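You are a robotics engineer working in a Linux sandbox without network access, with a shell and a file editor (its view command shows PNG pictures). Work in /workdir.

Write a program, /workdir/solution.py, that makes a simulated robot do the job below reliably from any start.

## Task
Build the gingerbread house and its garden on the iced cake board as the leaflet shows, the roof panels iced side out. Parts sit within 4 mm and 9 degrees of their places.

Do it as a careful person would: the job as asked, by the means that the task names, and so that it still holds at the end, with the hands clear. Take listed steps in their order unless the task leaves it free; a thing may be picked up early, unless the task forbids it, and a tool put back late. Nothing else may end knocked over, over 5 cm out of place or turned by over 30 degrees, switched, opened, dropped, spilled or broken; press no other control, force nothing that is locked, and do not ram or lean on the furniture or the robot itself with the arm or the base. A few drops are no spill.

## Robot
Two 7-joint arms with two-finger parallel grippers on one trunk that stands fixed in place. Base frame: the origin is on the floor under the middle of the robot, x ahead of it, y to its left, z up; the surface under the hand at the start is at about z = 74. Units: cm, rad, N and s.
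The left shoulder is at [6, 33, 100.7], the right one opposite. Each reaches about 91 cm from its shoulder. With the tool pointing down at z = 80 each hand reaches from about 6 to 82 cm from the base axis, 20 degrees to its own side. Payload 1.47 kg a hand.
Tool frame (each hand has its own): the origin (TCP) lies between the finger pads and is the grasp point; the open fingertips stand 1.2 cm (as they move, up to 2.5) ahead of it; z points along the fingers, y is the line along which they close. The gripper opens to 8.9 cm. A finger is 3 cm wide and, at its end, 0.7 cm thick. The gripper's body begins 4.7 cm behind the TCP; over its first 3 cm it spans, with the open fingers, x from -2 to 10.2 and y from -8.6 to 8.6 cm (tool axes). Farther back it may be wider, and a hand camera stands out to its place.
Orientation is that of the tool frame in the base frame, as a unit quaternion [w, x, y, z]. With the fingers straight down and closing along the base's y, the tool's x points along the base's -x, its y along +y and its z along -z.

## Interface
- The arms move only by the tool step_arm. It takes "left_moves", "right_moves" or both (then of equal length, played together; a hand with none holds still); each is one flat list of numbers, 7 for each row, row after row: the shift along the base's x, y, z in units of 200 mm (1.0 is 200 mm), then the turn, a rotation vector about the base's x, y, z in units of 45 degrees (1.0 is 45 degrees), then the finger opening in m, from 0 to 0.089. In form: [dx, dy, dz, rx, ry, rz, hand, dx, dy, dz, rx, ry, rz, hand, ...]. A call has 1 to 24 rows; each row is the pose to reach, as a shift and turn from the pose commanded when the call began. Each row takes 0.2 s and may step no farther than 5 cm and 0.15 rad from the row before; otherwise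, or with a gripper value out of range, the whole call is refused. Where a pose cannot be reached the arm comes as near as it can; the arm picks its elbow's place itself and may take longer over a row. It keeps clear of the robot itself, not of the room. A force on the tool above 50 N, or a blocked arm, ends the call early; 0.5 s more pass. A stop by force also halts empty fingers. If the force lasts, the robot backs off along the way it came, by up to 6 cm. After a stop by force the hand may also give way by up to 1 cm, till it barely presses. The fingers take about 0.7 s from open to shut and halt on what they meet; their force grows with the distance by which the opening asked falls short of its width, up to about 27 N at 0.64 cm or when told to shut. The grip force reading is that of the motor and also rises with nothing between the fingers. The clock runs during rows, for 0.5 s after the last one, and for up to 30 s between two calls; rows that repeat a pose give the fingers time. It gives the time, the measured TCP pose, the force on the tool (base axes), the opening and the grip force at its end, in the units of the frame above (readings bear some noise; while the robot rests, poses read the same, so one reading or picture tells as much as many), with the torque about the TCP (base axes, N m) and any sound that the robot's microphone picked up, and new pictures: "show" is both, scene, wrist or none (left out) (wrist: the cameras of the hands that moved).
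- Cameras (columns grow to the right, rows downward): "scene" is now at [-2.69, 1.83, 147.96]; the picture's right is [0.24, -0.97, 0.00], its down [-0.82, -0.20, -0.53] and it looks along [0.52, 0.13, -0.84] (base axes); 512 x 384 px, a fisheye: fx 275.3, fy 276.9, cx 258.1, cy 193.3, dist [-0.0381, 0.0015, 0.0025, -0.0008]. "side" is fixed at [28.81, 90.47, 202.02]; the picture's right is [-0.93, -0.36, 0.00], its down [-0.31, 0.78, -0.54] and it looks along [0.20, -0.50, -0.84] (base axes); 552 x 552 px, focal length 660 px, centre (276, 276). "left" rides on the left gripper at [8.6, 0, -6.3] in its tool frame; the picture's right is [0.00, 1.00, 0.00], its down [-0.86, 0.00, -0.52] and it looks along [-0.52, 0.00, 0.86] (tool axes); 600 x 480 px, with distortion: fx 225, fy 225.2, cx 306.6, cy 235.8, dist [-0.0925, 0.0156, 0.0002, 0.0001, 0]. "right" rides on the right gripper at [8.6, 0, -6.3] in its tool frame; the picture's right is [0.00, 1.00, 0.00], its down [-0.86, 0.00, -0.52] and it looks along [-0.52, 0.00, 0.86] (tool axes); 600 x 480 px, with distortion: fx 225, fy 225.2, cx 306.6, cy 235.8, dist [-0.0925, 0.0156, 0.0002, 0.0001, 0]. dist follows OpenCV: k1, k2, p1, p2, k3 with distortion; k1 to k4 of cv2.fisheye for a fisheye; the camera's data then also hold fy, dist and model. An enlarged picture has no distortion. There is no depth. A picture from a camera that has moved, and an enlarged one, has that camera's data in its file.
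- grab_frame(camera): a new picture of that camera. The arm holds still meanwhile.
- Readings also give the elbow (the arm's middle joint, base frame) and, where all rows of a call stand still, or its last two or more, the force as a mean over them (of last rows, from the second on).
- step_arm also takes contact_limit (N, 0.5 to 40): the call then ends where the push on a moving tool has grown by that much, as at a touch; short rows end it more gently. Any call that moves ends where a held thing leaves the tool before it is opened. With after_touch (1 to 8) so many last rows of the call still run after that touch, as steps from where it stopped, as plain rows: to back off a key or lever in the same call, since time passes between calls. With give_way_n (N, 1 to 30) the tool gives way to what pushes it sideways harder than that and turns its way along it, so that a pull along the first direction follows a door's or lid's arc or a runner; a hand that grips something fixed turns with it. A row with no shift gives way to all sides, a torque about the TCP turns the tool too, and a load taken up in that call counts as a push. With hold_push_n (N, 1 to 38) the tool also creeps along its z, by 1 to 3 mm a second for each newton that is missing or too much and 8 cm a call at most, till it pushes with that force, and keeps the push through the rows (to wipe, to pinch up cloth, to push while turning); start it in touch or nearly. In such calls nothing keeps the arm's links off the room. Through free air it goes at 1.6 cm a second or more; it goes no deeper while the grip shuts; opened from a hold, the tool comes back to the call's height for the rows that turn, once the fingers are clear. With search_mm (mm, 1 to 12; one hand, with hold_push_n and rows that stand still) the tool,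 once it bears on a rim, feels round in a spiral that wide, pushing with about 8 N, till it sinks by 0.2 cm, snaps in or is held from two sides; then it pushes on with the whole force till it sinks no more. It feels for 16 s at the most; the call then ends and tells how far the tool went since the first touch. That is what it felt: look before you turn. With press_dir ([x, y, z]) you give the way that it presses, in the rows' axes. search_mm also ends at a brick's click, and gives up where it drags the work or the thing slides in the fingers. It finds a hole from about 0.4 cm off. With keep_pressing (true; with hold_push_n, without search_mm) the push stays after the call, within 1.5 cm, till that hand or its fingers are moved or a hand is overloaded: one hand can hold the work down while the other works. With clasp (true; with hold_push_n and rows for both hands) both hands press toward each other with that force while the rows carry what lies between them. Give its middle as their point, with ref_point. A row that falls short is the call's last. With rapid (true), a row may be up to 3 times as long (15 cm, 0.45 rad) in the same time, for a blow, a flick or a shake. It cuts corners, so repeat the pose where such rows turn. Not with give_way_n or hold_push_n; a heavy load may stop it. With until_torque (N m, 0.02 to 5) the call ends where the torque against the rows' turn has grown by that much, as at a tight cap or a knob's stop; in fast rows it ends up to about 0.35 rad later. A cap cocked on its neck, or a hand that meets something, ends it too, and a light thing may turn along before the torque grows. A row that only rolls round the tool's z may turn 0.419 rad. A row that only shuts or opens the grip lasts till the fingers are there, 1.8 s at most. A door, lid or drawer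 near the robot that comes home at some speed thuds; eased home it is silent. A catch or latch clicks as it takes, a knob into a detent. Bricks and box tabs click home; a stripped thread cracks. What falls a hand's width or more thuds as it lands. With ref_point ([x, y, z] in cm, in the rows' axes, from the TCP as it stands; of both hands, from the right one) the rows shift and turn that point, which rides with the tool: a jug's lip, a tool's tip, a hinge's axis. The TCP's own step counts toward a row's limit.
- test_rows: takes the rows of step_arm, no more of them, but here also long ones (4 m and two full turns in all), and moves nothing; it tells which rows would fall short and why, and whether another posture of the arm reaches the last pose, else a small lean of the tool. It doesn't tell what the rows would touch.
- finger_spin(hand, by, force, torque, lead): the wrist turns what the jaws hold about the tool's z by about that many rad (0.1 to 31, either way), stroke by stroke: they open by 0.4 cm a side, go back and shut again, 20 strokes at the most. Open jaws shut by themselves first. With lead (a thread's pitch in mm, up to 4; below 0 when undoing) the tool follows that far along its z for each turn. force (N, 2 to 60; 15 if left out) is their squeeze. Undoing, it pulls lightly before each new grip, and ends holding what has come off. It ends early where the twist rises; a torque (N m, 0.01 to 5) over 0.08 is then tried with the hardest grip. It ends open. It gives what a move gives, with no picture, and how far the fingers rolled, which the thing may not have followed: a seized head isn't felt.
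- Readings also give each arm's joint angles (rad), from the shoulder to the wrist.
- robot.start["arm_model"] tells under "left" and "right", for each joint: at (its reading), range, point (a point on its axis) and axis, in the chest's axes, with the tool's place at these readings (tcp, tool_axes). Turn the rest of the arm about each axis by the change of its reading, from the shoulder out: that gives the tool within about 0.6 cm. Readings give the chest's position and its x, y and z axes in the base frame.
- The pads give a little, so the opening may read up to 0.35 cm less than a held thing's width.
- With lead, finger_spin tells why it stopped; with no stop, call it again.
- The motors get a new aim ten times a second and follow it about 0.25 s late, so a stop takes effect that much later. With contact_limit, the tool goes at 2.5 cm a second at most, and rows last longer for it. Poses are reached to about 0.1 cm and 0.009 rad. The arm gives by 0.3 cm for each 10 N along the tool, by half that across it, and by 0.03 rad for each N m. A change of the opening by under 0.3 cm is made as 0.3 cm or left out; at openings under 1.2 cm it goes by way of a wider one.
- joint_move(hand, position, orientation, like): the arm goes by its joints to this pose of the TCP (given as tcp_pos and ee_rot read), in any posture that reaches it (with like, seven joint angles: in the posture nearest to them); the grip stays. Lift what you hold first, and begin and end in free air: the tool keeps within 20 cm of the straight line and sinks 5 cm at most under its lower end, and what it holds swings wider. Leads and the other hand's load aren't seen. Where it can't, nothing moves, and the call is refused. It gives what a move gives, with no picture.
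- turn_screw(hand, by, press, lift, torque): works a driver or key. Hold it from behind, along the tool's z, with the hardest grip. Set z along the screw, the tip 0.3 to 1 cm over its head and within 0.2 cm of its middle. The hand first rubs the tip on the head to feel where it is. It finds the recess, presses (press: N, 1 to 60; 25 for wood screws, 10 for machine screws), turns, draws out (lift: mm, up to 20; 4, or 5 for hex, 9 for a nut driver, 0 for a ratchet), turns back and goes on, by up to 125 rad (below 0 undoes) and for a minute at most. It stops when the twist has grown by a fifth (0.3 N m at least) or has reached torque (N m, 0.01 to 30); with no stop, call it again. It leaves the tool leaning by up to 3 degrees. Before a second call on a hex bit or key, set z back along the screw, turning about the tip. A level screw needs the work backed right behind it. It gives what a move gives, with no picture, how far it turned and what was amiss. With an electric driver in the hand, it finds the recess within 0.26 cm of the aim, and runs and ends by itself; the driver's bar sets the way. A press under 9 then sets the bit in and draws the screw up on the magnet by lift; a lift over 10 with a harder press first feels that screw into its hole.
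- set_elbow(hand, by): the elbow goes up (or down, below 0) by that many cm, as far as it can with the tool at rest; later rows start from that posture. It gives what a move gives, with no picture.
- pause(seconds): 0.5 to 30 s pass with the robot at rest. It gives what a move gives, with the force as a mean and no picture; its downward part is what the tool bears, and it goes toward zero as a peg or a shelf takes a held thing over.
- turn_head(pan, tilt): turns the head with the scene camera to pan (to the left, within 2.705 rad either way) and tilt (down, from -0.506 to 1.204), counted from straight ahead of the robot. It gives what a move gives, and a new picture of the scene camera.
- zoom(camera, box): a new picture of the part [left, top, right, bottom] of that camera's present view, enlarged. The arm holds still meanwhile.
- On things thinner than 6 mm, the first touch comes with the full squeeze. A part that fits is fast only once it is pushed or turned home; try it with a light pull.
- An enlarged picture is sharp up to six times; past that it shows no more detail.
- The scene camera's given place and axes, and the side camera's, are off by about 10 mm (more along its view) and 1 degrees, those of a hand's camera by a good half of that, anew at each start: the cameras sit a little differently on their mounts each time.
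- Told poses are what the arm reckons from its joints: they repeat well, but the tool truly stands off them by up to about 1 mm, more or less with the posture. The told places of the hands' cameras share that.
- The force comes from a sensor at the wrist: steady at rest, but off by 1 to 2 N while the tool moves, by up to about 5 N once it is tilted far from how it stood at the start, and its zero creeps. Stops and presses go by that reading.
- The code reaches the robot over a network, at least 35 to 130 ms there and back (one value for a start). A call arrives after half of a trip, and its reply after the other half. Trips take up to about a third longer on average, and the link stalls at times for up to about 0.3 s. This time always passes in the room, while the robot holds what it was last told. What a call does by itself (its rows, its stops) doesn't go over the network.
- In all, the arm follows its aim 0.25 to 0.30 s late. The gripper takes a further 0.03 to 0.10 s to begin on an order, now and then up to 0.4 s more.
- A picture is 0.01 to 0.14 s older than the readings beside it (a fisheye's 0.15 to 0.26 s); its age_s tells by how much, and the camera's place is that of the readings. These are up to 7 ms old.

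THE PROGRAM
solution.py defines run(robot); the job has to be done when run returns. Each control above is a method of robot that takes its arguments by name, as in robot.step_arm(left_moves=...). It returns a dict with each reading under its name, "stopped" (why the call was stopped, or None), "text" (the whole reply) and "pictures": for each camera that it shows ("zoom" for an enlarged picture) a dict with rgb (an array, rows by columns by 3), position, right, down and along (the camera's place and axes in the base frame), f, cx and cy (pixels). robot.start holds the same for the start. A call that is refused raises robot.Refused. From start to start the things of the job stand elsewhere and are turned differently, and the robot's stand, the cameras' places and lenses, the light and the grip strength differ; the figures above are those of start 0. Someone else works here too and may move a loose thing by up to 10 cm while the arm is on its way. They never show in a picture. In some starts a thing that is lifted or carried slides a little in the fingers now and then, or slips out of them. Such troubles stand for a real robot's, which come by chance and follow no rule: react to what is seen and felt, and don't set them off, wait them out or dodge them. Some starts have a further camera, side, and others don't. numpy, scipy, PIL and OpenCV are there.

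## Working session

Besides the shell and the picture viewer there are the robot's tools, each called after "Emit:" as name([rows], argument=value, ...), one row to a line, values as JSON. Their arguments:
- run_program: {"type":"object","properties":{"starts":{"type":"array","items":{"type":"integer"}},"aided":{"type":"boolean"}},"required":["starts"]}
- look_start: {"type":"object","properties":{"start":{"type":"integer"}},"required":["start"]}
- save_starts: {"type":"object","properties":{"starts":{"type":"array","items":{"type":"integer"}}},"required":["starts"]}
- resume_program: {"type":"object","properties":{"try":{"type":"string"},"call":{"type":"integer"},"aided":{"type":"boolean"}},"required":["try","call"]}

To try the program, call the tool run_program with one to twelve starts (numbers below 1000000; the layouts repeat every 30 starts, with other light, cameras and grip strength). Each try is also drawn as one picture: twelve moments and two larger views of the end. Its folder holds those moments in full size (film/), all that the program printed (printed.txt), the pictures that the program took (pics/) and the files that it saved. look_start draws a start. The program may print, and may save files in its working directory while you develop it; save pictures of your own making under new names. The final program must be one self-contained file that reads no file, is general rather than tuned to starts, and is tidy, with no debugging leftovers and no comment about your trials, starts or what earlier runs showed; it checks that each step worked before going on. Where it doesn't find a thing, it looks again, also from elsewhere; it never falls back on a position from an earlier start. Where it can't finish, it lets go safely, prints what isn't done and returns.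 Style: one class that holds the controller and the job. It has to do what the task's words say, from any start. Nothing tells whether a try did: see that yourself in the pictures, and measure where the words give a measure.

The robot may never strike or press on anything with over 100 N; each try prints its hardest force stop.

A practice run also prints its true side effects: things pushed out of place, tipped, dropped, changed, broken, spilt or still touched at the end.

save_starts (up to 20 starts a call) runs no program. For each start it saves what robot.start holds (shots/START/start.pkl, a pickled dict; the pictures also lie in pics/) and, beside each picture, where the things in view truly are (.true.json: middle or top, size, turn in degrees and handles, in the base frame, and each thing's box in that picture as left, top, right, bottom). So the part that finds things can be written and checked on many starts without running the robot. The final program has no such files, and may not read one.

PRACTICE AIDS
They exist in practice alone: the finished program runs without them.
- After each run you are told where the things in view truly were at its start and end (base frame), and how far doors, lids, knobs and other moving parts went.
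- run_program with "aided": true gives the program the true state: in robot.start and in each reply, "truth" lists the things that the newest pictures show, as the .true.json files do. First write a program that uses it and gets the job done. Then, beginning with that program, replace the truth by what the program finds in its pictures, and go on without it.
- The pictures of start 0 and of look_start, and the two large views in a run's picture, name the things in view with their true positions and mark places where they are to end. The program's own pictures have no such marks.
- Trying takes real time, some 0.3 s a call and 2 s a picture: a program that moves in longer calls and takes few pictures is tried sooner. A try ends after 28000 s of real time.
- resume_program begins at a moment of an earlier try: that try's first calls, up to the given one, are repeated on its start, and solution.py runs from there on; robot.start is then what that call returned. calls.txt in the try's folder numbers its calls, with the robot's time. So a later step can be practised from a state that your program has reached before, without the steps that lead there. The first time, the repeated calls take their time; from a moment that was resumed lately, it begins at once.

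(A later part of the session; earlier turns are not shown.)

```bash
cd /workdir; cat src/e_move.py; cat src/j_panels.py
```

```text
    # ------------------------------------------------------------ what the arms can do

    @staticmethod
    def wrist(hand, pose):
        """The arm at one or many tool poses, with its elbow up.

        Of the tool, pitch counts from straight up, bend from the forearm, and skew out of the arm's plane.
        """
        x, y, axis, tcp = np.moveaxis(pose[..., :3, :], -1, 0)
        flange = tcp - 24.7 * axis
        outward = unit((flange - hand.shoulder) * (1, 1, 0))
        offset = unit(np.cross(np.cross(outward, (0, 0, 1)), axis))
        centre = flange - 7.6 * offset
        span = centre - hand.shoulder
        stretch, apart = norm(span, axis=-1), dot(span, outward)
        forearm = np.arctan2(apart, span[..., 2]) + np.arccos(np.clip((stretch ** 2 + 347) / (70.2 * stretch), -1, 1))
        pitch = np.degrees(np.arctan2(dot(axis, outward), axis[..., 2])) % 360
        return Record(flange=flange, centre=centre, outward=outward, stretch=stretch, apart=apart, pitch=pitch,
                      bend=pitch - np.degrees(forearm) - 12.75,
                      skew=abs(np.degrees(np.arcsin(np.cross(outward, axis)[..., 2]))),
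                      twist=np.degrees(np.arctan2(-dot(offset, y), dot(offset, x))))

    def strain(self, hand, pose):
        """How awkward a tool pose is for an arm; infinite where it is out of reach."""
        wrist = self.wrist(hand, pose)
        trunk = hand.shoulder[:2] * [(1, 0), (1, -1)]
        room = norm(wrist.flange[..., None, :2] - trunk, axis=-1).min(-1)
        excess = [(wrist.stretch - 59) / 2.5, (27 - wrist.apart) / 5, (abs(wrist.twist) - 115) / 20,
                  (wrist.pitch - 205) / 20, (15 + wrist.skew / 2 - wrist.bend) / 15, (wrist.skew - 35) / 15,
                  (29 - room) / 4]
        reached = ((wrist.stretch < 64) & (wrist.apart > 17) & (abs(wrist.twist) < 162) & (wrist.pitch < 235)
                   & (wrist.bend > -25) & (wrist.skew < 10 + 1.6 * np.maximum(wrist.bend, 0)) & (room > 22))
        return np.where(reached, np.sum(np.maximum(excess, 0) ** 2, axis=0), np.inf)

    def arm_points(self, hand, pose):
        """Points under the wrist and the forearm. A skewed wrist is less well known, and gets more room."""
        wrist = self.wrist(hand, pose)
        back = 9 * unit(hand.shoulder + (0, 0, 14) - wrist.centre)
        centres = [wrist.flange + 5 * pose[:3, 2], wrist.flange, (wrist.flange + wrist.centre) / 2,
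                   wrist.centre, wrist.centre + back, wrist.centre + 2 * back]
        spread = grid(*[np.linspace(-0.7, 0.7, 5)] * 2)
        shell = np.column_stack([spread, -np.sqrt(1 - np.sum(spread ** 2, axis=1))])
        return (np.array(centres)[:, None] + (6.3 + wrist.skew / 15) * shell).reshape(-1, 3)

    def within_reach(self, hand, pose):
        """The pose, drawn in towards the shoulder as far as the arm needs."""
        while (wrist := self.wrist(hand, pose)).stretch > 63.5:
            pose = shifted(pose, -0.5 * wrist.outward)
        return pose

    def shaft(self, hand, pose, rise):
        """The way up from a pose. It bends towards the shoulder where the arm is at full stretch."""
        drift = norm((self.within_reach(hand, raised(pose, rise)) - pose)[:2, 3])
        return [self.within_reach(hand, raised(pose, step)) for step in np.linspace(0, rise, int(drift / 0.9) + 2)[1:]]

    def crowding(self, hand, pose, gap, relief, fingers=True):
        """How close the hand comes to other things; infinite where it would touch them, there or on its way down."""
        tips, body = (apply(pose, points) for points in hand_skin(gap))
        if (self.headroom(relief.tight, body) < 0.3 or self.headroom(relief.wide, self.arm_points(hand, pose)) < 0.5
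                or fingers and self.headroom(relief.for_tips, tips) < 0.05):
            return np.inf
        for above in self.shaft(hand, pose, 16):
            drift = (above - pose)[:3, 3] * (1, 1, 0)
            points = apply(shifted(above, 0.7 * unit(drift)), np.vstack(hand_skin(gap)))
            if drift.any() and self.headroom(relief.tight, points) < 1.5:
                return np.inf
        return (2 * np.clip(1.5 - self.headroom(relief.wide, body), 0, 1.5)
                + fingers * np.clip(-self.headroom(relief.wide, tips), 0, 1))

    # ------------------------------------------------------------ moving

    def play(self, hand, start, poses, **options):
        """Sends tool poses as rows, counted from start. Tells whether something stopped them."""
        for first in range(0, len(poses), 24):
            rows = [[*(pose[:3, 3] - start[:3, 3]) / 20, *six_of(pose @ inv(start))[3:] / 45, hand.gap / 100]
                    for pose in poses[first:first + 24]]
            self.state = self.robot.step_arm(**{f"{hand.name}_moves": np.ravel(rows).tolist()}, **options)
            self.check_load(hand)
            if self.state["stopped"]:
                return True
            start = poses[first:first + 24][-1]
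        return False

    def check_load(self, hand):
        """Makes sure that a held part is still between the fingers."""
        part = self.load(hand)
        if part is None:
            return
        slack = self.grip_force(hand) < 1 and self.opening(hand) < hand.gap + 0.07
        if "left the tool" in (self.state["stopped"] or "") or (slack if part.soft else self.opening(hand) < 0.3):
            self.lose(part)
            self.grip(hand, 3.0)
            raise Trouble(f"the {part.name} has slipped out of the fingers")

    def between(self, hand, start, goal, shares):
        """Poses from start to goal, turned the way round that the last joint allows."""
        swing = unit(np.cross(start[:3, 2], goal[:3, 2])) * angle_between(start[:3, 2], goal[:3, 2])
        wanted = self.wrist(hand, goal).twist - self.wrist(hand, start).twist
        spin = heading((inv(nudge(np.r_[0, 0, 0, swing]) @ start) @ goal)[:3, 0])
        if abs(spin) > 20:
            spin = wanted + wrap(spin - wanted)
        shift = goal[:3, 3] - start[:3, 3]
        poses = []
        for share in shares(norm(shift), np.hypot(norm(swing), spin)):
            pose = nudge(np.r_[0, 0, 0, share * swing]) @ start @ frame(yaw=share * spin)
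            pose[:3, 3] = start[:3, 3] + share * shift
            poses.append(pose)
        return poses

    def glide(self, hand, *goals, stride=4.0, rest=0, **options):
        """Moves straight from goal to goal, easing in and out. Tells whether something stopped it."""
        def eased(distance, turn):
            count = int(np.ceil(1.5 * max(distance / stride, turn / 7.2))) + (distance > 0.5)
            share = np.arange(1, count + 1) / max(count, 1)
            return share * share * (3 - 2 * share)

        start = self.tool(hand)
        poses = []
        for origin, goal in zip((start, *goals), goals):
            poses += self.between(hand, origin, goal, eased)
        return self.play(hand, start, poses + [goals[-1]] * rest, **options)

    def feel(self, hand, goal, limit, step):
        """Goes slowly to a pose, in pieces that each aim anew, till it meets a force. Tells whether it did."""
        def even(distance, turn):
            count = max(1, int(np.ceil(max(distance / step, turn / 2))))
            return np.arange(1, count + 1) / count

        line = self.between(hand, self.tool(hand), goal, even)
        for first in range(0, len(line), 16):
            start = self.tool(hand)
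            poses = self.between(hand, start, line[first:first + 16][-1], even)
            if self.play(hand, start, poses + poses[-1:], contact_limit=limit):
                return True
        return False

    def servo(self, hand, goal, within=0.05):
        """Brings the tool to a pose close by, as exactly as it reads."""
        for _ in range(3):
            self.glide(hand, goal, rest=2)
            miss = six_of(inv(goal) @ self.tool(hand))
            if norm(miss[:2]) < within and norm(miss[3:]) < 8 * within:
                break

    def lift(self, hand, height, **options):
        return self.glide(hand, self.within_reach(hand, raised(self.tool(hand), height)), **options)

    def grip(self, hand, gap):
        hand.gap = gap
        self.play(hand, np.eye(4), [np.eye(4)] * 2)
        return self.opening(hand)

    def fold(self, hand, pose):
        """Goes by the joints to a pose high over the table, with the elbow up and the wrist unwound."""
        wrist = self.wrist(hand, pose)
        like = np.radians([-hand.side * heading(wrist.outward), -10, 0, 125, 0, wrist.bend, -hand.side * wrist.twist])
        x, y, z, w = Rotation.from_matrix(pose[:3, :3]).as_quat()
        self.state = self.robot.joint_move(hand=hand.name, position=pose[:3, 3].tolist(), orientation=[w, x, y, z],
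                                           like=like.tolist())

    def travel(self, hand, goal, rest=0):
        """Takes the hand, with its load, over everything to a pose in free air."""
        if self.busy is not hand:
            self.withdraw()
            self.busy = hand
        relief = self.relief()
        part = self.load(hand)
        load = [apply(part.local, skin(shape)) for shape, _ in part.bodies] if part else []
        points = np.vstack(hand_skin(hand.gap))

        def clear(pose):
            sagged = [apply(raised(pose, -2.5), body) for body in load]
            moving = np.vstack([apply(pose, points), self.arm_points(hand, pose), *sagged])
            return self.headroom(relief.wide, moving) > 1.5

        def even(distance, turn):
            return np.linspace(0, 1, int(max(distance / 2, turn / 10)) + 2)

        def lifted(pose, height):
            return self.shaft(hand, pose, max(0, height - pose[2, 3]))

        for _ in range(2):
            if abs(self.state[f"{hand.name}_joint angles"][2]) > 0.5:
                self.state = self.robot.set_elbow(hand=hand.name, by=15)
            start = self.tool(hand)
            for height in np.arange(min(start[2, 3], goal[2, 3]), 118, 2.0):
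                up, down = lifted(start, height), lifted(goal, height)[::-1]
                way = self.between(hand, up[-1], down[0], even)
                wrists = self.wrist(hand, np.array(way))
                if np.all(wrists.skew < 12 + 2 * np.maximum(wrists.bend, 0)) and all(map(clear, way)):
                    break
            if self.glide(hand, *up, *down, goal, stride=3.0 if load else 4.5, rest=rest):
                raise Trouble(f"the {hand.name} hand was stopped on its way")
            miss = six_of(inv(goal) @ self.tool(hand))
            if norm(miss[:3]) < 0.6 and norm(miss[3:]) < 3:
                return
            self.glide(hand, *lifted(self.tool(hand), 106))
            self.fold(hand, hand.rest)
        raise Trouble(f"the {hand.name} hand did not get where it should")

    def withdraw(self):
        """Takes the working hand back to its rest, out of the other one's way."""
        if self.busy is not None:
            self.travel(self.busy, self.busy.rest)
            self.busy = None

    # ------------------------------------------------------------ choosing how to hold a part

    @staticmethod
    def grasps(part):
        """The tool's poses, in a part's frame, with which the part can go into its place; each with its cost."""
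        if part.soft:
            lean = 30 if part.place[1, 3] > -6 else 0     # away from the house, if that is close
            return [(0, hand_pose(0, 0, WAIST, turn, lean) @ frame(z=-2.3)) for turn in (75, 90, 105)]
        if part.name == "candy stick":
            return [(abs(x) / 2 + 5 * up, hand_pose(x, 0, part.grip + up, turn))
                    for turn in (0, 180) for x in (0, -2, 2, -4, 4) for up in (0, 0.15)]
        leans = (0,) if part.name == "roof panel" else (0, -12, 12, -24, 24)
        return [((lean / 12) ** 2, hand_pose(0, 0, part.grip, turn, lean)) for turn in (0, 180) for lean in leans]

    def holds(self, part):
        """All ways to hold a panel or the stick: by its faces from any side, or edge to edge."""
        holds = [Record(cost=cost, grasp=grasp, gap=3.0, width=part.width) for cost, grasp in self.grasps(part)]
        middle = part.cloud.mean(0)
        for turn, lean, overlap in itertools.product((0, 180), range(0, 360, 15), (3.2, 2.0)):
            aimed = hand_pose(*middle, turn, lean)
            rim = apply(inv(aimed), part.bodies[0][0].verts)[:, 2].min()
            grasp = aimed @ frame(z=rim + overlap - 2.5)
            holds.append(Record(cost=3.7 - overlap, grasp=grasp, gap=3.0, width=part.width))
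        for (height, across, width, gap), face, turn, lean in itertools.product(
                part.spans, (0, 180), (0, 180), (-55, -45, -30, 30, 45, 55)):
            corner = frame(z=height, yaw=face, roll=90) @ hand_pose(0, 0, 0.08 - THICK / 2, across + turn, lean)
            grasp = corner @ frame(x=-1.5 * np.sign(lean), z=-fingertip(width))
            holds.append(Record(cost=1.5, grasp=grasp, gap=gap, width=width))
        return holds

    @staticmethod
    def places(part):
        """Where on the board a part is let go. A roof panel stands steeper then, to leave the finger room."""
        if part.name == "roof panel":
            return [part.place @ frame(y=THICK / 2, z=0.13, roll=11) @ frame(y=-THICK / 2)]
        return [raised(part.place, 0.55 * (part.name == "candy stick")) @ frame(yaw=yaw)
                for yaw in range(0, 360, 15 if part.soft else 180)]

    def choose_place(self, hand, part, grasp, relief):
        """The cost of putting a part down with a grasp, and which way round that is done best."""
        options = []
        for place in self.places(part):
            pose = self.board.local @ place @ grasp
            cost = self.strain(hand, pose) + self.strain(hand, raised(pose, part.entry + 1))
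            if cost < np.inf and part.soft:
                cost += self.crowding(hand, raised(pose, 0.3), 2.6, relief)
            elif cost < np.inf:
                cost += self.crowding(hand, pose, 2.0, relief, part.name not in ON_RIDGE)
            options.append((cost, place))
        return min(options, key=lambda option: option[0])

    def plan_placing(self, part):
        """The best way to take a part as it stands and bring it straight to its place."""
        if part.soft:
            return self.plan_gumdrop(part, (self.board.local @ part.place)[None, :3, 3], part.entry + 0.05, (0,))
        hand, relief, best = part.rack.hand, self.relief(part), Record(cost=np.inf)
        for cost, grasp in self.grasps(part):
            pose = self.pose(part) @ grasp
            cost += self.strain(hand, pose) + self.strain(hand, raised(pose, 6))
            cost += self.crowding(hand, pose, 3.0, relief)
            if cost < best.cost and pose[2, 2] < -0.6:
                onward, place = self.choose_place(hand, part, grasp, relief)
                twists = self.wrist(hand, np.array([self.tool(hand), pose, self.board.local @ place @ grasp])).twist
                cost += onward + np.abs(np.diff(twists)).sum() / 400
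                if cost < best.cost:
                    best = Record(cost=cost, hand=hand, grasp=grasp, gap=3.0, width=part.width,
                                  place=self.board.local @ place)
        return best

    def free_table(self, part, near, avoid=None):
        """How much room there is at each point of the plan, and some roomy points near a given one."""
        bare = self.table & (self.relief(part).exact < TABLE + 0.2) & (True if avoid is None else ~avoid)
        room = cv2.distanceTransform(np.uint8(bare), cv2.DIST_L2, 3) * CELL
        points, space = plan_points(8).reshape(-1, 3), room[::8, ::8].ravel()
        costs = norm((points - near)[:, :2], axis=1) + 3 * np.maximum(part.size / 2 + 2 - space, 0)
        order = np.argsort(costs)
        return Record(room=room, points=points[order[space[order] > 4.5][:360:7]])

    @staticmethod
    def laid_out(part, attitude, free):
        """A panel or the stick in an attitude on each of the free points, in all turns that leave room round it."""
        places = shifted(TURNS @ attitude, free.points[:, None]).reshape(-1, 4, 4)
        points = part.cloud @ places[:, :3, :3].mT + places[:, None, :3, 3]
        return places[sample(free.room, on_plan(points), cv2.INTER_NEAREST).min(1) > 2.5]

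    def free_hands(self, point):
        """The hands that hold nothing, the one that is handier for a point first."""
        hands = [hand for hand in self.hands if self.load(hand) is None]
        return sorted(hands, key=lambda hand: norm(point - hand.shoulder) - 12 * (hand is self.busy))

    def easiest(self, hand, poses, gap, relief, extra=0):
        """The cost of the best of many tool poses, and that pose."""
        poses = poses.reshape(-1, 4, 4)
        costs = self.strain(hand, poses) + self.strain(hand, raised(poses, 6)) + extra
        best, choice = np.inf, None
        for index in np.argsort(costs)[:48]:
            if costs[index] < best:
                cost = costs[index] + self.crowding(hand, raised(poses[index], 0.1), gap, relief)
                if cost < best:
                    best, choice = cost, poses[index]
        return best, choice

    def plan_gumdrop(self, gumdrop, points, rim, tilts):
        """The best way to take a gumdrop and stand it on one of some points.

        The fingertips stay over a rim there; they come in at a slant, and so get close by the eaves.
        Let go at one of the tilts, it rocks back upright. Without tilts it is only moved, and put down as it lay.
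        """
        pose, relief = self.pose(gumdrop), self.relief(gumdrop)
        roof = [part for part in self.parts if part.done and part.name in ON_RIDGE]
        under_eaves = Record(**vars(relief) | {"for_tips": self.relief(gumdrop, *roof).tight})
        waist = apply(pose, (0, 0, WAIST))
        up = pose[:3, 2] if tilts else np.array([0.0, 0.0, 1.0])
        turns, squared = (frame(yaw=heading(way)) @ TURNS for way in (pose[:3, 2], self.board.local[:3, 0]))
        facings = [turns] if up[2] > 0.98 else [turns[:1], turns[12:13]]
        corners, best = self.extent(gumdrop), Record(cost=np.inf)
        for facing, lean, tilt, offset in itertools.product(
                facings, range(-60, 49, 6), tilts or [0], (0, -0.55, 0.55, -1.1, 1.1)):
            axis = (facing[0] @ hand_pose(0, 0, 0, 0, lean))[:3, :3].T @ up
            upright = lean if len(facing) > 1 else np.degrees(np.arctan2(-axis[0], -axis[2]))
            onward = upright - np.sign(upright) * tilt
            height = WAIST * np.cos(np.radians(tilt)) + 0.9 * np.sin(np.radians(tilt)) + 0.16 * (not tilts)
            leans = np.radians([lean, onward])
            floor = self.floor_at(waist) + 0.1 + gumdrop.entry * (gumdrop.on is self.board)
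            rooms = np.array([waist[2] - floor, height - rim])
            depth = np.min((rooms - 1.5 * np.abs(np.sin(leans)) + offset * np.sin(leans)) / np.cos(leans))
            cost = np.sum(leans ** 2) * 2 + (tilt / 20) ** 2 + offset ** 2 / 3 + (max(0.5 - depth, 0) / 0.2) ** 2
            if abs(onward) > 62 or depth < 0.1 or cost > best.cost:
                continue
            pad = frame(-offset, 0, depth - 2.5)
            takes = shifted(facing @ hand_pose(0, 0, 0, 0, lean) @ pad, waist)
            askew = 0 if tilts else 20 * (np.ptp(corners @ takes[:, :3, 1].T, axis=0) - gumdrop.width)
            for hand in self.free_hands(waist):
                there, take = self.easiest(hand, takes, 3.0, relief, askew)
                if cost + there < best.cost:
                    goals = shifted(squared @ hand_pose(0, 0, height, 0, onward) @ pad, points[:, None])
                    back, goal = self.easiest(hand, goals, 2.6, under_eaves)
                    total = cost + there + back + 0.3 * (hand is not self.busy)
                    if total < best.cost:
                        place = goal @ inv(take) @ pose
                        best = Record(cost=total, hand=hand, grasp=inv(pose) @ take, gap=3.0,
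                                      width=gumdrop.width if tilts else np.ptp(corners @ take[:3, 1]) - 0.04,
                                      place=place, onward=back, rest=level(place, TABLE) if tilts else place)
        return best

    def access(self, places, hands, relief, holds):
        """For each of many places of a part, the cost of getting at it there with one of some holds."""
        ways = list(itertools.product(hands, holds))
        if not ways or not len(places):
            return np.inf
        strains = np.array([self.strain(hand, places @ hold.grasp) for hand, hold in ways])
        costs = np.full(len(places), np.inf)
        for index in np.argsort(strains.min(0))[:300]:
            way = strains[:, index].argmin()
            hand, hold = ways[way]
            pose = raised(places[index] @ hold.grasp, 0.1)
            costs[index] = strains[way, index] + self.crowding(hand, pose, hold.gap, relief)
        return costs

    def plan_turning(self, part, free):
        """The best way to bring a panel or the stick onto the free table: upright, on its side or flat.

        It is put down so that a hand gets at it for the next step.
        """
        def downward(attitude, hold):
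            return -attitude[2, :3] @ hold.grasp[:3, 2]

        def suits(attitude, hold):
            return (downward(attitude, hold) > 0.55
                    and apply(attitude @ hold.grasp, hand_skin(hold.gap)[0])[:, 2].min() > -0.05)

        def resting(attitude):
            corners = apply(attitude, part.bodies[0][0].verts)
            return shifted(attitude, -np.r_[corners.mean(0)[:2], corners[:, 2].min()])

        pose, relief, holds, best = self.pose(part), self.relief(part), self.holds(part), Record(cost=np.inf)
        attitudes = [(int(pitch % 180 > 0), resting(frame(pitch=pitch))) for pitch in part.stands]
        attitudes += [(2, resting(frame(roll=roll))) for roll in (-90, 90) if part.spans]
        for rank, attitude in attitudes:
            if best.cost < 30 * rank:
                break
            places = self.laid_out(part, attitude, free)
            suited = [hold for hold in holds if suits(attitude, hold)]
            if rank:
                aims = [aim for better, aim in attitudes if better < rank]
                onward = [hold for hold in suited if any(suits(aim, hold) for aim in aims)]
            else:
                onward = [hold for hold in suited if downward(attitude, hold) > 0.99]
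            extra = self.access(places, self.hands if rank else [part.rack.hand], relief, onward)
            for hold, hand in itertools.product(suited, self.free_hands(pose[:3, 3])):
                steep = np.array([downward(pose, hold), downward(attitude, hold)])
                cost = 30 * rank + hold.cost + 4 * np.sum((1 - steep) ** 2) + 0.3 * (hand is not self.busy)
                if steep[0] > 0.55 and cost < best.cost:
                    cost += self.easiest(hand, pose @ hold.grasp, hold.gap, relief)[0]
                    if cost < best.cost:
                        back, goal = self.easiest(hand, places @ hold.grasp, hold.gap, relief, extra)
                        if cost + back < best.cost:
                            place = goal @ inv(hold.grasp)
                            best = Record(cost=cost + back, hand=hand, grasp=hold.grasp, gap=hold.gap, width=hold.width,
                                          place=place, rest=place)
        return best
```

```bash
cd /workdir; ls runs/041_start24 runs/041_start24/film; ls runs/041_start24/pics | grep png | tr '\n' ' '; cat src/z_dev.py; cat dev/s6.py
```

```text
runs/041_start24:
calls.txt
film
film.png
pics
printed.txt
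solution.py

runs/041_start24/film:
00_0s.png
01_54s.png
02_89s.png
03_116s.png
04_153s.png
05_193s.png
06_260s.png
07_323s.png
08_410s.png
09_508s.png
10_638s.png
11_766s.png
000_left.png 000_right.png 000_scene.png 000_side.png 006_zoom.png 009_zoom.png 013_zoom.png 016_zoom.png 020_zoom.png 024_zoom.png 027_zoom.png 029_zoom.png 033_zoom.png 037_zoom.png 043_zoom.png 046_zoom.png 050_zoom.png 053_zoom.png 057_zoom.png 059_zoom.png 063_zoom.png 075_zoom.png 080_zoom.png 093_zoom.png 095_zoom.png 105_zoom.png 115_zoom.png 120_zoom.png 129_zoom.png 140_zoom.png 143_zoom.png 154_zoom.png 176_zoom.png 196_zoom.png 213_zoom.png 233_zoom.png 254_zoom.png 272_zoom.png 291_zoom.png 319_zoom.png 330_zoom.png 332_zoom.png 343_zoom.png 346_zoom.png 357_zoom.png 

# ======== development harness ========
import pickle, time, os, traceback, json
np.set_printoptions(suppress=True, linewidth=200, precision=2)
LOG = open('log.txt', 'w')
def log(*a):
    print(*a, file=LOG, flush=True)
TRACE = open('trace.pkl', 'wb') if LOG.name == 'log.txt' else None
class Counting:
    last = {}; owner = None
    def watch(s, truth):
        b = s.owner
        if not truth or b is None or b.board.local is None: return
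        for i, p in enumerate(b.parts):
            if not p.done or p.soft or b.held(b.board): s.last.pop(i, None); continue
            V = np.vstack([sh.verts for sh, _ in p.bodies]); c = apply(b.pose(p), (V.min(0) + V.max(0)) / 2)
            t = min((t for t in truth if p.name in t['name']), key=lambda t: norm(t['centre'] - c), default=None)
            if t is None or i not in s.last and norm(t['centre'] - c) > 1: continue
            now = np.array(t['centre']); n = sum(p.name in t['name'] for t in truth)
            if i in s.last and norm(now - s.last[i]) > 0.15 and (n == 2 or p.name == 'candy stick' or norm(now - s.last[i]) < 3): log(f'   #{s.n} MOVED {p.name} {i}', (now - s.last[i]) @ b.board.local[:3, :3])
            elif i in s.last: continue
            s.last[i] = now
    def __init__(s, robot, n=0): s.robot = robot; s.n = n; s.start = robot.start; s.Refused = robot.Refused; s.t = 0
    def __getattr__(s, name):
        def call(**k):
            r = getattr(s.robot, name)(**k); s.n += 1; s.t = r.get('t', s.t)
            if name != 'zoom':
                pickle.dump(dict(n=s.n, name=name, args=k, text=r.get('text'), state={a: b for a, b in r.items() if a not in ('pictures', 'text', 'arm_model')}), TRACE); TRACE.flush()
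            s.watch(r.get('truth'))
            if r.get('stopped'): log(f'   #{s.n} stopped:', r['stopped'][:90])
            for line in r.get('text', '').split('\n'):
                if any(w in line.lower() for w in ('sound', 'heard', 'microphone', 'short', 'slid')): log(f'   #{s.n} text:', line[:200])
            return r
        return call
def overlay(b, v, k=1):
    bodies, near, owner = b.draw(v); im = cv2.resize(v.rgb[:, :, ::-1], None, fx=k, fy=k, interpolation=cv2.INTER_CUBIC)
    for i, body in enumerate(bodies):
        pts, out = outline_points(v, body.shape, body.pose, 4); c = apply(body.pose, pts); px = project(v, c)
        if not len(px): continue
        ok = inside(v, px) & (sample(owner, px - 1.5 * out, cv2.INTER_NEAREST) == i) & (1 / np.maximum(sample(near, px - 1.5 * out, cv2.INTER_NEAREST), 1e-6) > c[:, 2] - 1.5)
        q = np.rint((px[ok] + 0.5) * k - 0.5).astype(int); im[q[:, 1], q[:, 0]] = (0, 255, 255) if body.thing is None else (255, 0, 255) if body.colour in ('rail', 'green', 'icing') else (0, 255, 0)
    return im[::-1, ::-1].copy()
def pose_text(P):
    return f'{P[:3,3]} ypr {Rotation.from_matrix(P[:3,:3]).as_euler("ZYX",degrees=True)}'
BOARD_OFF = np.zeros(3)
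class Dev(Builder):
    def new_view(self, hand, picture):
        v = super().new_view(hand, picture); v.rgb = picture['rgb']; v.n = getattr(self.robot, 'n', 0)
        if hasattr(self.robot, 'n'):
            pickle.dump(dict(picture=picture, hand=hand.name, world=self.dump()), open(f'v{v.n:04d}.pkl', 'wb'))
        return v
    def dump(self):
        d = {k: v for k, v in self.__dict__.items() if k not in ('robot', 'views')}
        d['state'] = {k: v for k, v in self.state.items() if k not in ('pictures', 'text', 'arm_model')}
        import zlib
        return zlib.compress(pickle.dumps(d), 1)
    def restore(self, blob):
        import zlib
        self.__dict__.update(pickle.loads(zlib.decompress(blob)))
        for t in self.parts:
            t.__dict__.update(vars(KINDS[t.name]))
            if not hasattr(t, 'stuck'): t.stuck = False
        if not hasattr(self, 'chance'):
            self.chance = np.random.default_rng(0); self.drawn = [(p, p.home) for p in self.drawn]
    def compare(self, thing):
        T = self.state.get('truth')
        if not T or 'gumdrop' in thing.name or 'rack' in thing.name or thing.local is None: return ''
        V = np.vstack([sh.verts for sh, _ in thing.bodies]); P = self.pose(thing); c = apply(P, (V.min(0) + V.max(0)) / 2)
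        t = min((t for t in T if thing.name in t['name']), key=lambda t: norm(t['centre'] - c), default=None)
        if t is None: return ''
        B = next((q for q in T if 'board' in q['name']), None); extra = ''
        if B is not None and hasattr(thing, 'place') and thing.on is self.board:
            yaw = heading(self.board.local[:3, 0]); yaw += (B['yaw'] - yaw + 90) % 180 - 90
            TB = frame(*B['centre'][:2], TABLE, yaw) @ shifted(np.eye(4), BOARD_OFF)
            extra = f" TRUE {apply(inv(TB), t['centre']) - apply(thing.place, (V.min(0) + V.max(0)) / 2)}"
        return extra + f" true-belief {(t['centre'] - c) @ P[:3, :3]} yaw {(t['yaw'] - heading(P[:3, 0]) + 90) % 180 - 90:.1f} tilt {t['tilt']}"
    def servo(self, hand, goal, within=0.05):
        n = self.robot.n; super().servo(hand, goal, within); log(f'   servo {self.robot.n - n}x', six_of(inv(goal) @ self.tool(hand)))
    def reconcile(self, hand, sightings):
        w = super().reconcile(hand, sightings); log('   mount', hand.name, len(sightings), hand.mount, round(w, 1), self.compare(self.board)); return w
    def mark(self, name):
        open(f'c{self.robot.n:04d}.pkl', 'wb').write(self.dump())
        log(f'== #{self.robot.n} t={self.robot.t:.0f} cpu={time.process_time():.0f} real={time.time()-T0:.0f} {name}')
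    def fit(self, thing, views, slack, reach):
        before = thing.local; s = super().fit(thing, views, slack, reach)
        if not getattr(self, 'quiet', 0): log(f'   fit {thing.name} v{[v.n for v in views]} reach {reach} support {s:.2f} moved {six_of(inv(before) @ thing.local)}', self.compare(thing))
        if hasattr(self.robot, 'n'): cv2.imwrite(f'v{views[-1].n:04d}.jpg', overlay(self, views[-1]))
        return s
T0 = time.time()
def run(robot):
    b = Dev.__new__(Dev) if RESUME else Dev(Counting(robot))
    if RESUME:
        state = robot.start; b.robot = Counting(robot)
        base = f'/workdir/runs/{RESUME[0]}/%s{RESUME[1]:04d}.pkl'
        b.restore(open(base % 'c', 'rb').read() if os.path.exists(base % 'c') else pickle.load(open(base % 'v', 'rb'))['world']); b.robot.n = RESUME[1]
        if 'left_tcp_pos' in state: b.state = state
    b.robot.owner = b
    try:
        script(b)
    except Exception:
        log(traceback.format_exc()); print(traceback.format_exc()[-300:])
    b.mark('end')
def script(b):
    b.persist(b.survey); b.mark('surveyed'); b.persist(b.arrange); b.mark('arranged')
    for part in b.parts[:4]:
        for k in range(2):
            try:
                b.finish(part); b.mark('put '+part.name); break
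            except Trouble as t:
                log('TROUBLE',t); b.mark('trouble')
        else: return
```

```bash
cd /workdir; cat src/f_see.py; cat src/c_vision.py
```

```text
    # ------------------------------------------------------------ seeing

    def new_view(self, hand, picture):
        """A picture in logarithms of its colours, with its camera's pose as told and as best known."""
        told = frame(*picture["position"])
        axes = np.array([picture["right"], picture["down"], picture["along"]]).T
        told[:3, :3] = Rotation.from_matrix(axes).as_matrix()
        logs = np.log(cv2.GaussianBlur(picture["rgb"].astype(np.float32), (0, 0), 0.7) + 12)
        gripper = mesh(*sum(hand_solids(self.opening(hand)), []))
        return Record(hand=hand, told=told, camera=told, gripper=gripper, logs=logs,
                      size=logs.shape[1::-1], f=picture["f"], centre=np.array([picture["cx"], picture["cy"]]))

    def snap(self, hand, points=None):
        """A picture from a hand's camera: all that it sees, or enlarged round the given points."""
        lens = hand.lens
        size = np.array(lens["rgb"].shape[1::-1], float)
        low, high = np.zeros(2), size
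        if points is not None:
            seen = apply(inv(self.tool(hand) @ CAMERA @ nudge(hand.mount)), points)
            rays = np.clip(seen[:, :2] / np.maximum(seen[:, 2:], 1.0), -1.5, 1.5)
            r2 = np.sum(rays ** 2, axis=1, keepdims=True)
            k1, k2 = lens["dist"][:2]
            pixels = rays * (1 + k1 * r2 + k2 * r2 ** 2) * lens["f"] + (lens["cx"], lens["cy"])
            low, high = np.clip([pixels.min(0) - 8, pixels.max(0) + 8], 0, size)
            span = size * np.clip(np.max((high - low) / size), 0.2, 1)
            low = np.clip((low + high - span) / 2, 0, size - span)
            high = low + span
        box = [int(edge) for edge in (*low, *high)]
        return self.new_view(hand, self.robot.zoom(camera=hand.name, box=box)["pictures"]["zoom"])

    def vantages(self, hand, point, distance, slants, sides):
        """The free tool poses that give a view of a point, the best first.

        The camera stands slanted from the upright towards one of the sides, which count from the shoulder's.
        """
        relief, here = self.relief(), self.tool(hand)
        bearings = heading(hand.shoulder - point) + np.array(sides)
        choices = list(itertools.product(bearings, slants, (0, 6, 12), range(0, 360, 30)))
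        poses = np.array([frame(*point, bearing, slant) @ hand_pose(0, 0, distance + more, spin, -18)
                          for bearing, slant, more, spin in choices]) @ frame(*-CAMERA[:3, 3])
        costs = (self.strain(hand, poses) + np.array(choices) @ (0, 1 / 30, 1 / 3, 0)
                 + Rotation.from_matrix(here[:3, :3].T @ poses[:, :3, :3]).magnitude() / 3)
        for index in np.argsort(costs)[:np.sum(costs < 10)]:
            sight = np.linspace(point, apply(poses[index], CAMERA[:3, 3]), 30)[5:]
            if (self.crowding(hand, raised(poses[index], -2), hand.gap, relief) == 0
                    and self.headroom(relief.exact, sight) > 0):
                yield poses[index]

    def all_round(self, hand, point, distance, slants, count, spin=0):
        """Some vantages that differ as much as the arm likes: in the camera's side, and with spin in its turn too."""
        poses = list(self.vantages(hand, point, distance, slants, range(0, 360, 45)))
        if not poses:
            return []
        poses = np.array(poses)
        ways = (poses @ CAMERA)[:, :3, 3] - point
        marks = np.hstack([2 * unit(ways), spin * poses[:, :3, 0]])
        costs = self.strain(hand, poses) / 2 + norm(ways, axis=1) / 30 + np.arange(len(poses)) / len(poses) / 5
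        chosen = [0]
        while len(chosen) < count:
            chosen.append(np.argmax(norm(marks[:, None] - marks[chosen], axis=-1).min(1) - costs))
        return sorted(poses[np.unique(chosen)], key=lambda pose: self.wrist(hand, pose).twist)

    def circle(self, hand, point, radius, distance, slants, count):
        """Pictures of what lies round a point from several sides. Near the board they are tied to it."""
        views, boards = [], []
        for pose in self.all_round(hand, point, distance, slants, count):
            views.append(self.look_from(hand, pose, point, radius))
            if self.carrier_at(point) is self.board and self.track(self.board, wide := self.snap(hand)):
                views[-1].camera = wide.camera
            boards.append(self.board.local)
        for view, board in zip(views, boards):
            view.camera = self.board.local @ inv(board) @ view.camera
        return views

    def look_from(self, hand, pose, point, radius):
        """A picture of what lies round a point, with the hand at a pose."""
        if pose is None:
            raise Trouble(f"the {hand.name} hand gets no view of a place")
        self.travel(hand, pose, rest=2)
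        return self.snap(hand, point + radius * grid((-1, 1), (-1, 1), (0,)))

    def look_at(self, hand, point, radius, distance):
        """A picture of what lies round a point: from the shoulder's side, or else from any."""
        poses = (pose for sides in ([0], range(45, 360, 45))
                 for pose in self.vantages(hand, point, distance, (10, 25, 40, 55), sides))
        return self.look_from(hand, next(poses, None), point, radius)

    @staticmethod
    def eye(view):
        """Takes the base frame to the camera's."""
        return inv(view.camera @ nudge(view.hand.mount))

    def draw(self, view):
        """The scene as it should look: a list of its bodies, inverse depths, and the body at each pixel."""
        eye = self.eye(view)
        bodies = [Record(thing=thing, shape=shape, colour=colour, pose=eye @ self.pose(thing, view))
                  for thing in self.known() for shape, colour in thing.bodies]
        bodies.append(Record(thing=None, shape=view.gripper, colour=None, pose=eye @ view.camera @ inv(CAMERA)))
        near, owner = render(view, [(body.shape, body.pose) for body in bodies])
        owner[cv2.dilate(np.uint8(owner == len(bodies) - 1), np.ones((7, 7))) > 0] = len(bodies) - 1
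        return bodies, near, owner

    def edge_marks(self, view, thing, reach):
        """Where the outlines of a thing should show, and where the picture has them."""
        bodies, near, owner = self.draw(view)
        colours = chroma(np.array([COLOURS.get(body.colour, np.full(3, np.nan)) for body in bodies]
                                  + [COLOURS["table"]]))
        to_thing = inv(self.eye(view) @ self.pose(thing, view))
        marks = [np.zeros((0, 9))]
        for index, body in enumerate(bodies[:-1]):
            rides = body.thing.on is thing and thing is not self.board
            if not (body.thing is thing or rides) or body.colour == "icing":
                continue
            points, outward = outline_points(view, body.shape, body.pose)
            points = apply(body.pose, points)
            pixels = project(view, points)
            within, beyond, farther = (sample(owner, pixels + d * outward, cv2.INTER_NEAREST) for d in (-1.5, 2, 3.5))
            contrast = colours[index] - colours[beyond]
            depth = 1 / np.maximum(sample(near, pixels - 1.5 * outward, cv2.INTER_NEAREST), 1e-6)
            shows = (inside(view, pixels, 5) & (within == index) & (beyond == farther)
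                     & (depth > points[:, 2] - 1.5) & (norm(contrast, axis=1) > 0.1))
            if shows.any():
                points, outward, pixels = points[shows], outward[shows], pixels[shows]
                scale = view.f / np.median(points[:, 2])
                offset, strength = find_edges(view, pixels, outward, contrast[shows], int(max(2, reach * scale)))
                marks.append(np.column_stack([apply(to_thing, points), outward, pixels + offset[:, None] * outward,
                                              strength, np.full(len(points), scale)]))
        marks = np.vstack(marks)
        return Record(view=view, points=marks[:, :3], outward=marks[:, 3:5], found=marks[:, 5:7],
                      clear=marks[:, 7] > 0.3, scale=marks[:, 8])

    def fit(self, thing, views, slack, reach):
        """Moves a thing till its outlines lie on the pictures' edges; gives the share that does.

        slack is how far it may move along and about its own axes, reach how far off an edge is looked for.
        """
        carrier, start = self.pose(thing) @ inv(thing.local), thing.local
        slack = np.r_[0.5, slack] + 1e-4
        x = np.zeros(len(slack))

        def misses(x, marks):
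            pixels = project(marks.view, apply(self.eye(marks.view) @ carrier @ start @ nudge(x[1:]), marks.points))
            return dot(pixels - marks.found, marks.outward) + x[0]

        while True:
            sets = [self.edge_marks(view, thing, reach) for view in views]
            scales = np.concatenate([marks.scale for marks in sets])
            if len(scales) < 12:
                return 0.0
            x = solve(lambda x: np.concatenate([misses(x, marks)[marks.clear] for marks in sets]),
                      x, slack, max(0.6, 0.2 * reach * np.median(scales)))
            thing.local = start @ nudge(x[1:])
            if reach < 0.13:
                break
            reach *= 0.6
        errors = np.concatenate([np.where(marks.clear, np.abs(misses(x, marks)), np.inf) for marks in sets])
        return np.mean(errors < np.maximum(1.0, 0.05 * scales))

    def fit_plate(self, plate, view, reach):
        """Fits a plate that lies on the table. What it seems off in height and tilt is put down to the view."""
        view.camera = view.told
        support = self.fit(plate, [view], (2, 2, 0.5 * reach, 0.5 * reach, 0.5 * reach, 5), reach)
        fitted, plate.local = plate.local, level(plate.local, TABLE)
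        view.camera = plate.local @ inv(fitted) @ view.told
        return support

    # ------------------------------------------------------------ searching

    def overview(self, hand, x, y):
        """A wide picture from high above a point of the table, never twice from quite the same place."""
        x, y = (x, y) + self.chance.uniform(-2, 2, 2)
        outward = np.array([x, y]) - hand.shoulder[:2]
        lean = np.interp(norm(outward), (45, 65), (-5, -25))
        self.travel(hand, self.within_reach(hand, hand_pose(x, y, 103, 180 + heading(outward), lean)), rest=1)
        view = self.snap(hand)
        self.take_tint(view)
        return view

    def take_tint(self, view):
        """The table's colour in this camera: that of the bluer half of what lies in the work area."""
        pixels = project(view, apply(self.eye(view), grid(np.arange(30, 85), np.arange(-38, 60), (TABLE,))))
        logs = sample(view.logs, pixels[inside(view, pixels) & (pixels[:, 1] < view.centre[1] + 0.2 * view.f)])
        blueness = logs[:, 2] - logs[:, 0]
        view.hand.tint = np.median(logs[blueness > np.percentile(blueness, 80) - 0.06], axis=0)
        view.tint = view.hand.tint

    def spread_out(self, view, image, points):
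        """An image laid on points of the room; nan where the camera does not see them."""
        seen = apply(self.eye(view), points)
        pixels = project(view, seen)
        if not hasattr(view, "fingers"):
            _, owner = render(view, [(view.gripper, self.eye(view) @ view.camera @ inv(CAMERA))])
            view.fingers = cv2.dilate(np.uint8(owner == 0), disc(12))
        shows = inside(view, pixels) & (seen[..., 2] > 5) & (sample(view.fingers, pixels, cv2.INTER_NEAREST) == 0)
        return np.where(shows, sample(image, pixels), np.nan)

    def landmarks(self, plate):
        """Groups of points by which a plate is known, each with its colour."""
        half = plate.bodies[0][0].verts.max(0)
        flat = grid(*(np.arange(-h - 1.25, h + 1.5, 0.5) for h in half[:2]))
        out = np.max(np.abs(flat) - half[:2], axis=1)
        groups = [("table", np.insert(flat[out > 0.5], 2, 0, axis=1)),
                  (plate.bodies[0][1], np.insert(flat[(out < -0.5) & (out > -2)], 2, half[2], axis=1))]
        if plate is self.board:
            rails = skin(plate.bodies[1][0])
            apart = np.array([norm(rails[:, :2] - point, axis=1).min() for point in flat])
            groups += [("table", rails), ("icing", np.insert(flat[(out < -2) & (apart > 1)], 2, half[2], axis=1))]
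        for colour in ("brown", "green"):
            points = [apply(part.local, skin(shape)) for part in self.parts if part.on is plate
                      for shape, its in part.bodies if its == colour]
            if points:
                points = np.vstack(points)
                groups.append((colour, points[points[:, 2] > half[2] + 1.2]))
        pick = np.random.default_rng(0)
        return [(colour, points[pick.permutation(len(points))[:110]]) for colour, points in groups]

    def search_plate(self, plate, views):
        """Finds a plate anywhere in wide pictures. Gives the share of its outlines that fit."""
        names = ["table", "icing", "rack", "brown", "green"]
        looks = [likeness(view.logs - view.tint, names) for view in views]
        floor = plan_points(2)

        @functools.cache
        def layer(colour, height):
            stack = np.array([self.spread_out(view, look[..., names.index(colour)].copy(), floor + (0, 0, height))
                              for view, look in zip(views, looks)])
            mean = (np.nansum(stack, axis=0) + 0.03) / (np.sum(np.isfinite(stack), axis=0) + 0.1)
            return np.pad(np.float32(mean), 50)

        groups, peaks = self.landmarks(plate), []
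        rows, columns = floor.shape[:2]
        for yaw in range(0, 360, 4):
            score = np.zeros((rows // 2, columns // 2), np.float32)
            for colour, points in groups:
                total = np.zeros_like(score)
                for x, y, z in apply(frame(yaw=yaw), points):
                    row, column = 50 - round(2 * y), 50 + round(2 * x)
                    total += layer(colour, 1.5 * round(z / 1.5))[row:row + rows:2, column:column + columns:2]
                score += total / len(points)
            row, column = np.unravel_index(np.argmax(score), score.shape)
            peaks.append((score[row, column], frame(*floor[2 * row, 2 * column], yaw)))
        best = max(peaks, key=lambda peak: peak[0])[1]
        turned = max((peak for peak in peaks if peak[1][:3, 0] @ best[:3, 0] < 0), key=lambda peak: peak[0])[1]
        results = []
        for guess in (best, turned):
            plate.local = guess
            view = max(views, key=lambda view: len(self.edge_marks(view, plate, 0.1).points))
            results.append((self.fit_plate(plate, view, 2.0), plate.local, view, view.camera))
            view.camera = view.told
        support, plate.local, view, view.camera = max(results, key=lambda result: result[0])
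        return support

    def map_table(self, views):
        """Marks on the plan where the table is, and where the leaflet or a wall may stand."""
        floor = plan_points()
        blueness = np.fmax.reduce([self.spread_out(view, (view.logs - view.tint) @ np.float32([-1, 0, 1]), floor)
                                   for view in views])
        bare = cv2.morphologyEx(np.uint8(blueness > -0.18), cv2.MORPH_OPEN, disc(4))
        _, labels, stats, _ = cv2.connectedComponentsWithStats(bare)
        sure = np.uint8((labels == 1 + np.argmax(stats[1:, cv2.CC_STAT_AREA])) & (blueness > -0.1))
        hull = cv2.convexHull(cv2.findNonZero(cv2.morphologyEx(sure, cv2.MORPH_OPEN, disc(2.5 / CELL))))
        self.table, self.barred = cv2.fillConvexPoly(np.zeros_like(sure), hull, 1) > 0, None
        covered = cv2.dilate(np.uint8(self.relief().exact > TABLE + 0.2), disc(3 / CELL))
        unknown = cv2.morphologyEx(np.uint8((bare == 0) & (covered == 0)), cv2.MORPH_OPEN, disc(3 / CELL))
        low, high = floor[self.table].min(0) - 13, floor[self.table].max(0) + 13
        beyond = np.any((floor < low) | (floor > high), axis=-1) & (floor[..., 0] > 25)
        self.barred = (unknown > 0) & (floor[..., 0] > 82) & self.table | beyond

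    @staticmethod
    def coloured(view, colour):
        """The pixels that have a colour. Warm light turns the hue of green and purple more than that of the rest."""
        tones, wanted = chroma(view.logs - view.hand.tint), chroma(COLOURS[colour])
        strength = tones @ np.float32(unit(wanted))
        purity = 0.9 if colour in ("green", "purple") else 0.975
        return (strength > 0.45 * norm(wanted)) & (strength > purity * norm(tones, axis=-1))

    def coverage(self, part, views):
        """The share of the pixels where a part should show that have its colour."""
        found = wanted = 20
        for view in views:
            bodies, _, owner = self.draw(view)
            mine = owner == next(index for index, body in enumerate(bodies) if body.thing is part)
            found, wanted = found + np.sum(self.coloured(view, part.bodies[0][1]) & mine), wanted + np.sum(mine)
        return found / wanted

    def stains(self, view, part):
        """The pixels of a part's colour, those of them that nothing known explains, and the known inverse depths."""
        colour = part.bodies[0][1]
        bodies, near, owner = self.draw(view)
        similar = [None] + [name for name, logs in COLOURS.items() if name not in ("icing", "rack")
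                            and unit(chroma(logs)) @ unit(chroma(COLOURS[colour])) > (0.9 if part.soft else 0.92)]
        alike = [index for index, body in enumerate(bodies) if body.thing is not part and body.colour in similar]
        eye = inv(self.eye(view))
        brush = disc(min(0.45 * view.f / (eye[2, 3] - TABLE), 12))
        every = np.uint8(self.coloured(view, colour))
        if not part.soft:
            every = cv2.morphologyEx(every, cv2.MORPH_CLOSE, brush)
        return every, every & (cv2.dilate(np.uint8(np.isin(owner, alike)), brush) == 0), near

    def blobs(self, view, part):
        """Where unexplained patches of a part's colour and size lie on the table, the likeliest first."""
        eye = inv(self.eye(view))
        _, _, stats, middles = cv2.connectedComponentsWithStats(self.stains(view, part)[1])
        found = []
        for pixels, middle in zip(stats[1:, cv2.CC_STAT_AREA], middles[1:]):
            ray = np.r_[(middle - view.centre) / view.f, 1]
            way, floor = eye[:3, :3] @ ray, TABLE
            for _ in range(2):
                depth = (floor + 0.8 - eye[2, 3]) / min(way[2], -1e-3)
                point = eye[:3, 3] + depth * way
                floor = self.floor_at(point)
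            area = pixels * (depth / view.f) ** 2 / norm(ray)
            if (pixels > 10 and 1.0 < area < 2 * part.area
                    and sample(np.uint8(self.table & ~self.barred), on_plan(point[None]), cv2.INTER_NEAREST)[0]):
                found.append((abs(area - part.area), point))
        return [point for _, point in sorted(found, key=lambda entry: entry[0])]

# ---------------------------------------------------------------- pictures

def chroma(logs):
    return logs - logs.mean(-1, keepdims=True)


def project(view, points):
    return points[..., :2] / np.maximum(points[..., 2:], 0.1) * view.f + view.centre


def sample(image, pixels, how=cv2.INTER_LINEAR):
    """The image's values at pixels of any shape."""
    flat = np.clip(pixels.reshape(-1, 2), -9, 9999).astype(np.float32)
    padded = np.vstack([flat, np.zeros((1024 - len(flat) % 1024, 2), np.float32)]).reshape(-1, 1024, 2)
    values = cv2.remap(image, padded, None, how, borderMode=cv2.BORDER_REPLICATE)
    return values.reshape(-1, *image.shape[2:])[:len(flat)].reshape(pixels.shape[:-1] + image.shape[2:])


def inside(view, pixels, border=0):
    return np.all((pixels >= border) & (pixels <= np.array(view.size) - 1 - border), axis=-1)


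def render(view, bodies):
    """Inverse depth and the index of the nearest body, for (shape, pose in the camera) pairs."""
    near, owner = np.zeros(view.size[::-1]), np.full(view.size[::-1], -1, np.int16)
    for index, (shape, pose) in enumerate(bodies):
        verts = apply(pose, shape.verts)
        pixels = project(view, verts)
        x0, y0 = np.clip(pixels.min(0), 0, view.size).astype(int)
        x1, y1 = np.clip(pixels.max(0) + 2, 0, view.size).astype(int)
        if verts[:, 2].max() < 1 or x1 <= x0 or y1 <= y0:
            continue
        normals = shape.normals @ pose[:3, :3].T
        middles = apply(pose, shape.middles)
        offsets = np.sum(normals * middles, axis=1)
        corners = np.rint((pixels - (x0, y0)) * 8).astype(np.int32)
        faces = np.full((y1 - y0, x1 - x0), -1, np.int32)
        order = np.argsort(-norm(middles, axis=1))
        for i in order[offsets[order] < -1e-6]:
            cv2.fillPoly(faces, [corners[shape.faces[i]]], int(i), shift=3)
        rows, columns = np.nonzero(faces >= 0)
        face, rows, columns = faces[rows, columns], rows + y0, columns + x0
        a, b, c = (normals / np.minimum(offsets, -1e-6)[:, None]).T
        depth = (a[face] * (columns - view.centre[0]) + b[face] * (rows - view.centre[1])) / view.f + c[face]
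        depth = np.minimum(depth, 1 / max(verts[:, 2].min(), 0.1))
        wins = depth > near[rows, columns]
        near[rows[wins], columns[wins]] = depth[wins]
        owner[rows[wins], columns[wins]] = index
    return near, owner


def outline_points(view, shape, pose, spacing=4.0):
    """Points of the shape on its outline as the camera sees it, and the outward way in the picture."""
    verts = apply(pose, shape.verts)
    facing = np.sum((shape.normals @ pose[:3, :3].T) * apply(pose, shape.middles), axis=1) < 0
    edges = shape.edges[facing[shape.edges[:, 2]] & ~facing[shape.edges[:, 3]], :2]
    edges = edges[verts[edges, 2].min(1) > 1]
    run = project(view, verts[edges[:, 1]]) - project(view, verts[edges[:, 0]])
    length = norm(run, axis=1)
    count = np.minimum(np.ceil(length / spacing - 0.25), 150).astype(int)
    k = np.repeat(np.arange(len(edges)), count)
    share = ((np.arange(len(k)) - np.repeat(np.cumsum(count) - count, count) + 0.5) / count[k])[:, None]
    points = shape.verts[edges[k, 0]] * (1 - share) + shape.verts[edges[k, 1]] * share
    return points, run[k, ::-1] / length[k, None] * (-1, 1)


def find_edges(view, pixels, outward, contrast, reach):
    """How far outward the given change of colour lies from each pixel, and how much of it is there."""
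    steps = np.arange(-reach - 3.0, reach + 4)
    line = pixels[:, None] + steps[:, None] * outward[:, None]
    across = (outward[:, ::-1] * (1, -1))[:, None]
    logs = sum(sample(view.logs, line + side * across) for side in (-1.2, 0, 1.2)) / 3
    profile = np.einsum("nsc,nc->ns", logs, contrast / np.sum(contrast ** 2, axis=1, keepdims=True))
    drop = (profile[:, :-4] + profile[:, 1:-3] - profile[:, 3:-1] - profile[:, 4:]) / 2
    offsets = steps[2:-2]
    merit = np.minimum(drop, 0.6 + 0.2 * drop) * (1 - 0.5 * (offsets / (reach + 1)) ** 2)
    peak = (drop[:, 1:-1] >= drop[:, :-2]) & (drop[:, 1:-1] >= drop[:, 2:])
    best = np.argmax(merit[:, 1:-1] * peak, axis=1) + 1
    rows = np.arange(len(pixels))
    before, at, after = (drop[rows, best + d] for d in (-1, 0, 1))
    fine = np.clip(0.5 * (before - after) / np.minimum(before - 2 * at + after, -1e-6), -0.5, 0.5)
    return offsets[best] + fine, at * peak[rows, best - 1]


def solve(residual, x, slack, scale, steps=4):
    """Least squares that discounts outliers. Each unknown is expected within its slack of 0."""
    for _ in range(steps):
        errors = residual(x)
        slopes = np.column_stack([(residual(x + 1e-4 * e) - errors) / 1e-4 for e in np.eye(len(x))])
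        weighted = slopes.T / (1 + (errors / scale) ** 2) / (2 * scale) ** 2
        x = x - np.linalg.solve(weighted @ slopes + np.diag(slack ** -2.0), weighted @ errors + x / slack ** 2)
    return x


def likeness(logs, names):
    """For each pixel, how much it looks like each of the named colours."""
    shares = []
    for name in names:
        wanted = COLOURS[name]
        spread = 0.06 + 0.25 * norm(chroma(wanted))
        misfit = (np.sum(chroma(logs - wanted) ** 2, axis=-1) / spread ** 2
                  + ((logs - wanted).mean(-1) / 0.45) ** 2)
        shares.append(np.exp(-misfit))
    return np.stack(shares, -1) / (sum(shares) + 0.02)[..., None]


# The plan of the table: a picture from far above, in which x runs along the rows.
CELL = 0.25
PLAN = Record(size=(480, 760), f=1e5 / CELL, centre=np.array([0.0, 380.0]))
FROM_ABOVE = frame(z=1e5 + TABLE, roll=180)


def on_plan(points):
    return points[..., :2] * (1, -1) / CELL + PLAN.centre


def plan_points(every=1):
    rows, columns = np.mgrid[:PLAN.size[1]:every, :PLAN.size[0]:every]
    return np.stack([columns * CELL, (PLAN.centre[1] - rows) * CELL, np.full(rows.shape, TABLE)], -1)


def disc(radius):
    """An element for growing and shrinking areas by a radius in pixels."""
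    return cv2.getStructuringElement(cv2.MORPH_ELLIPSE, (2 * int(round(radius)) + 1,) * 2)
```

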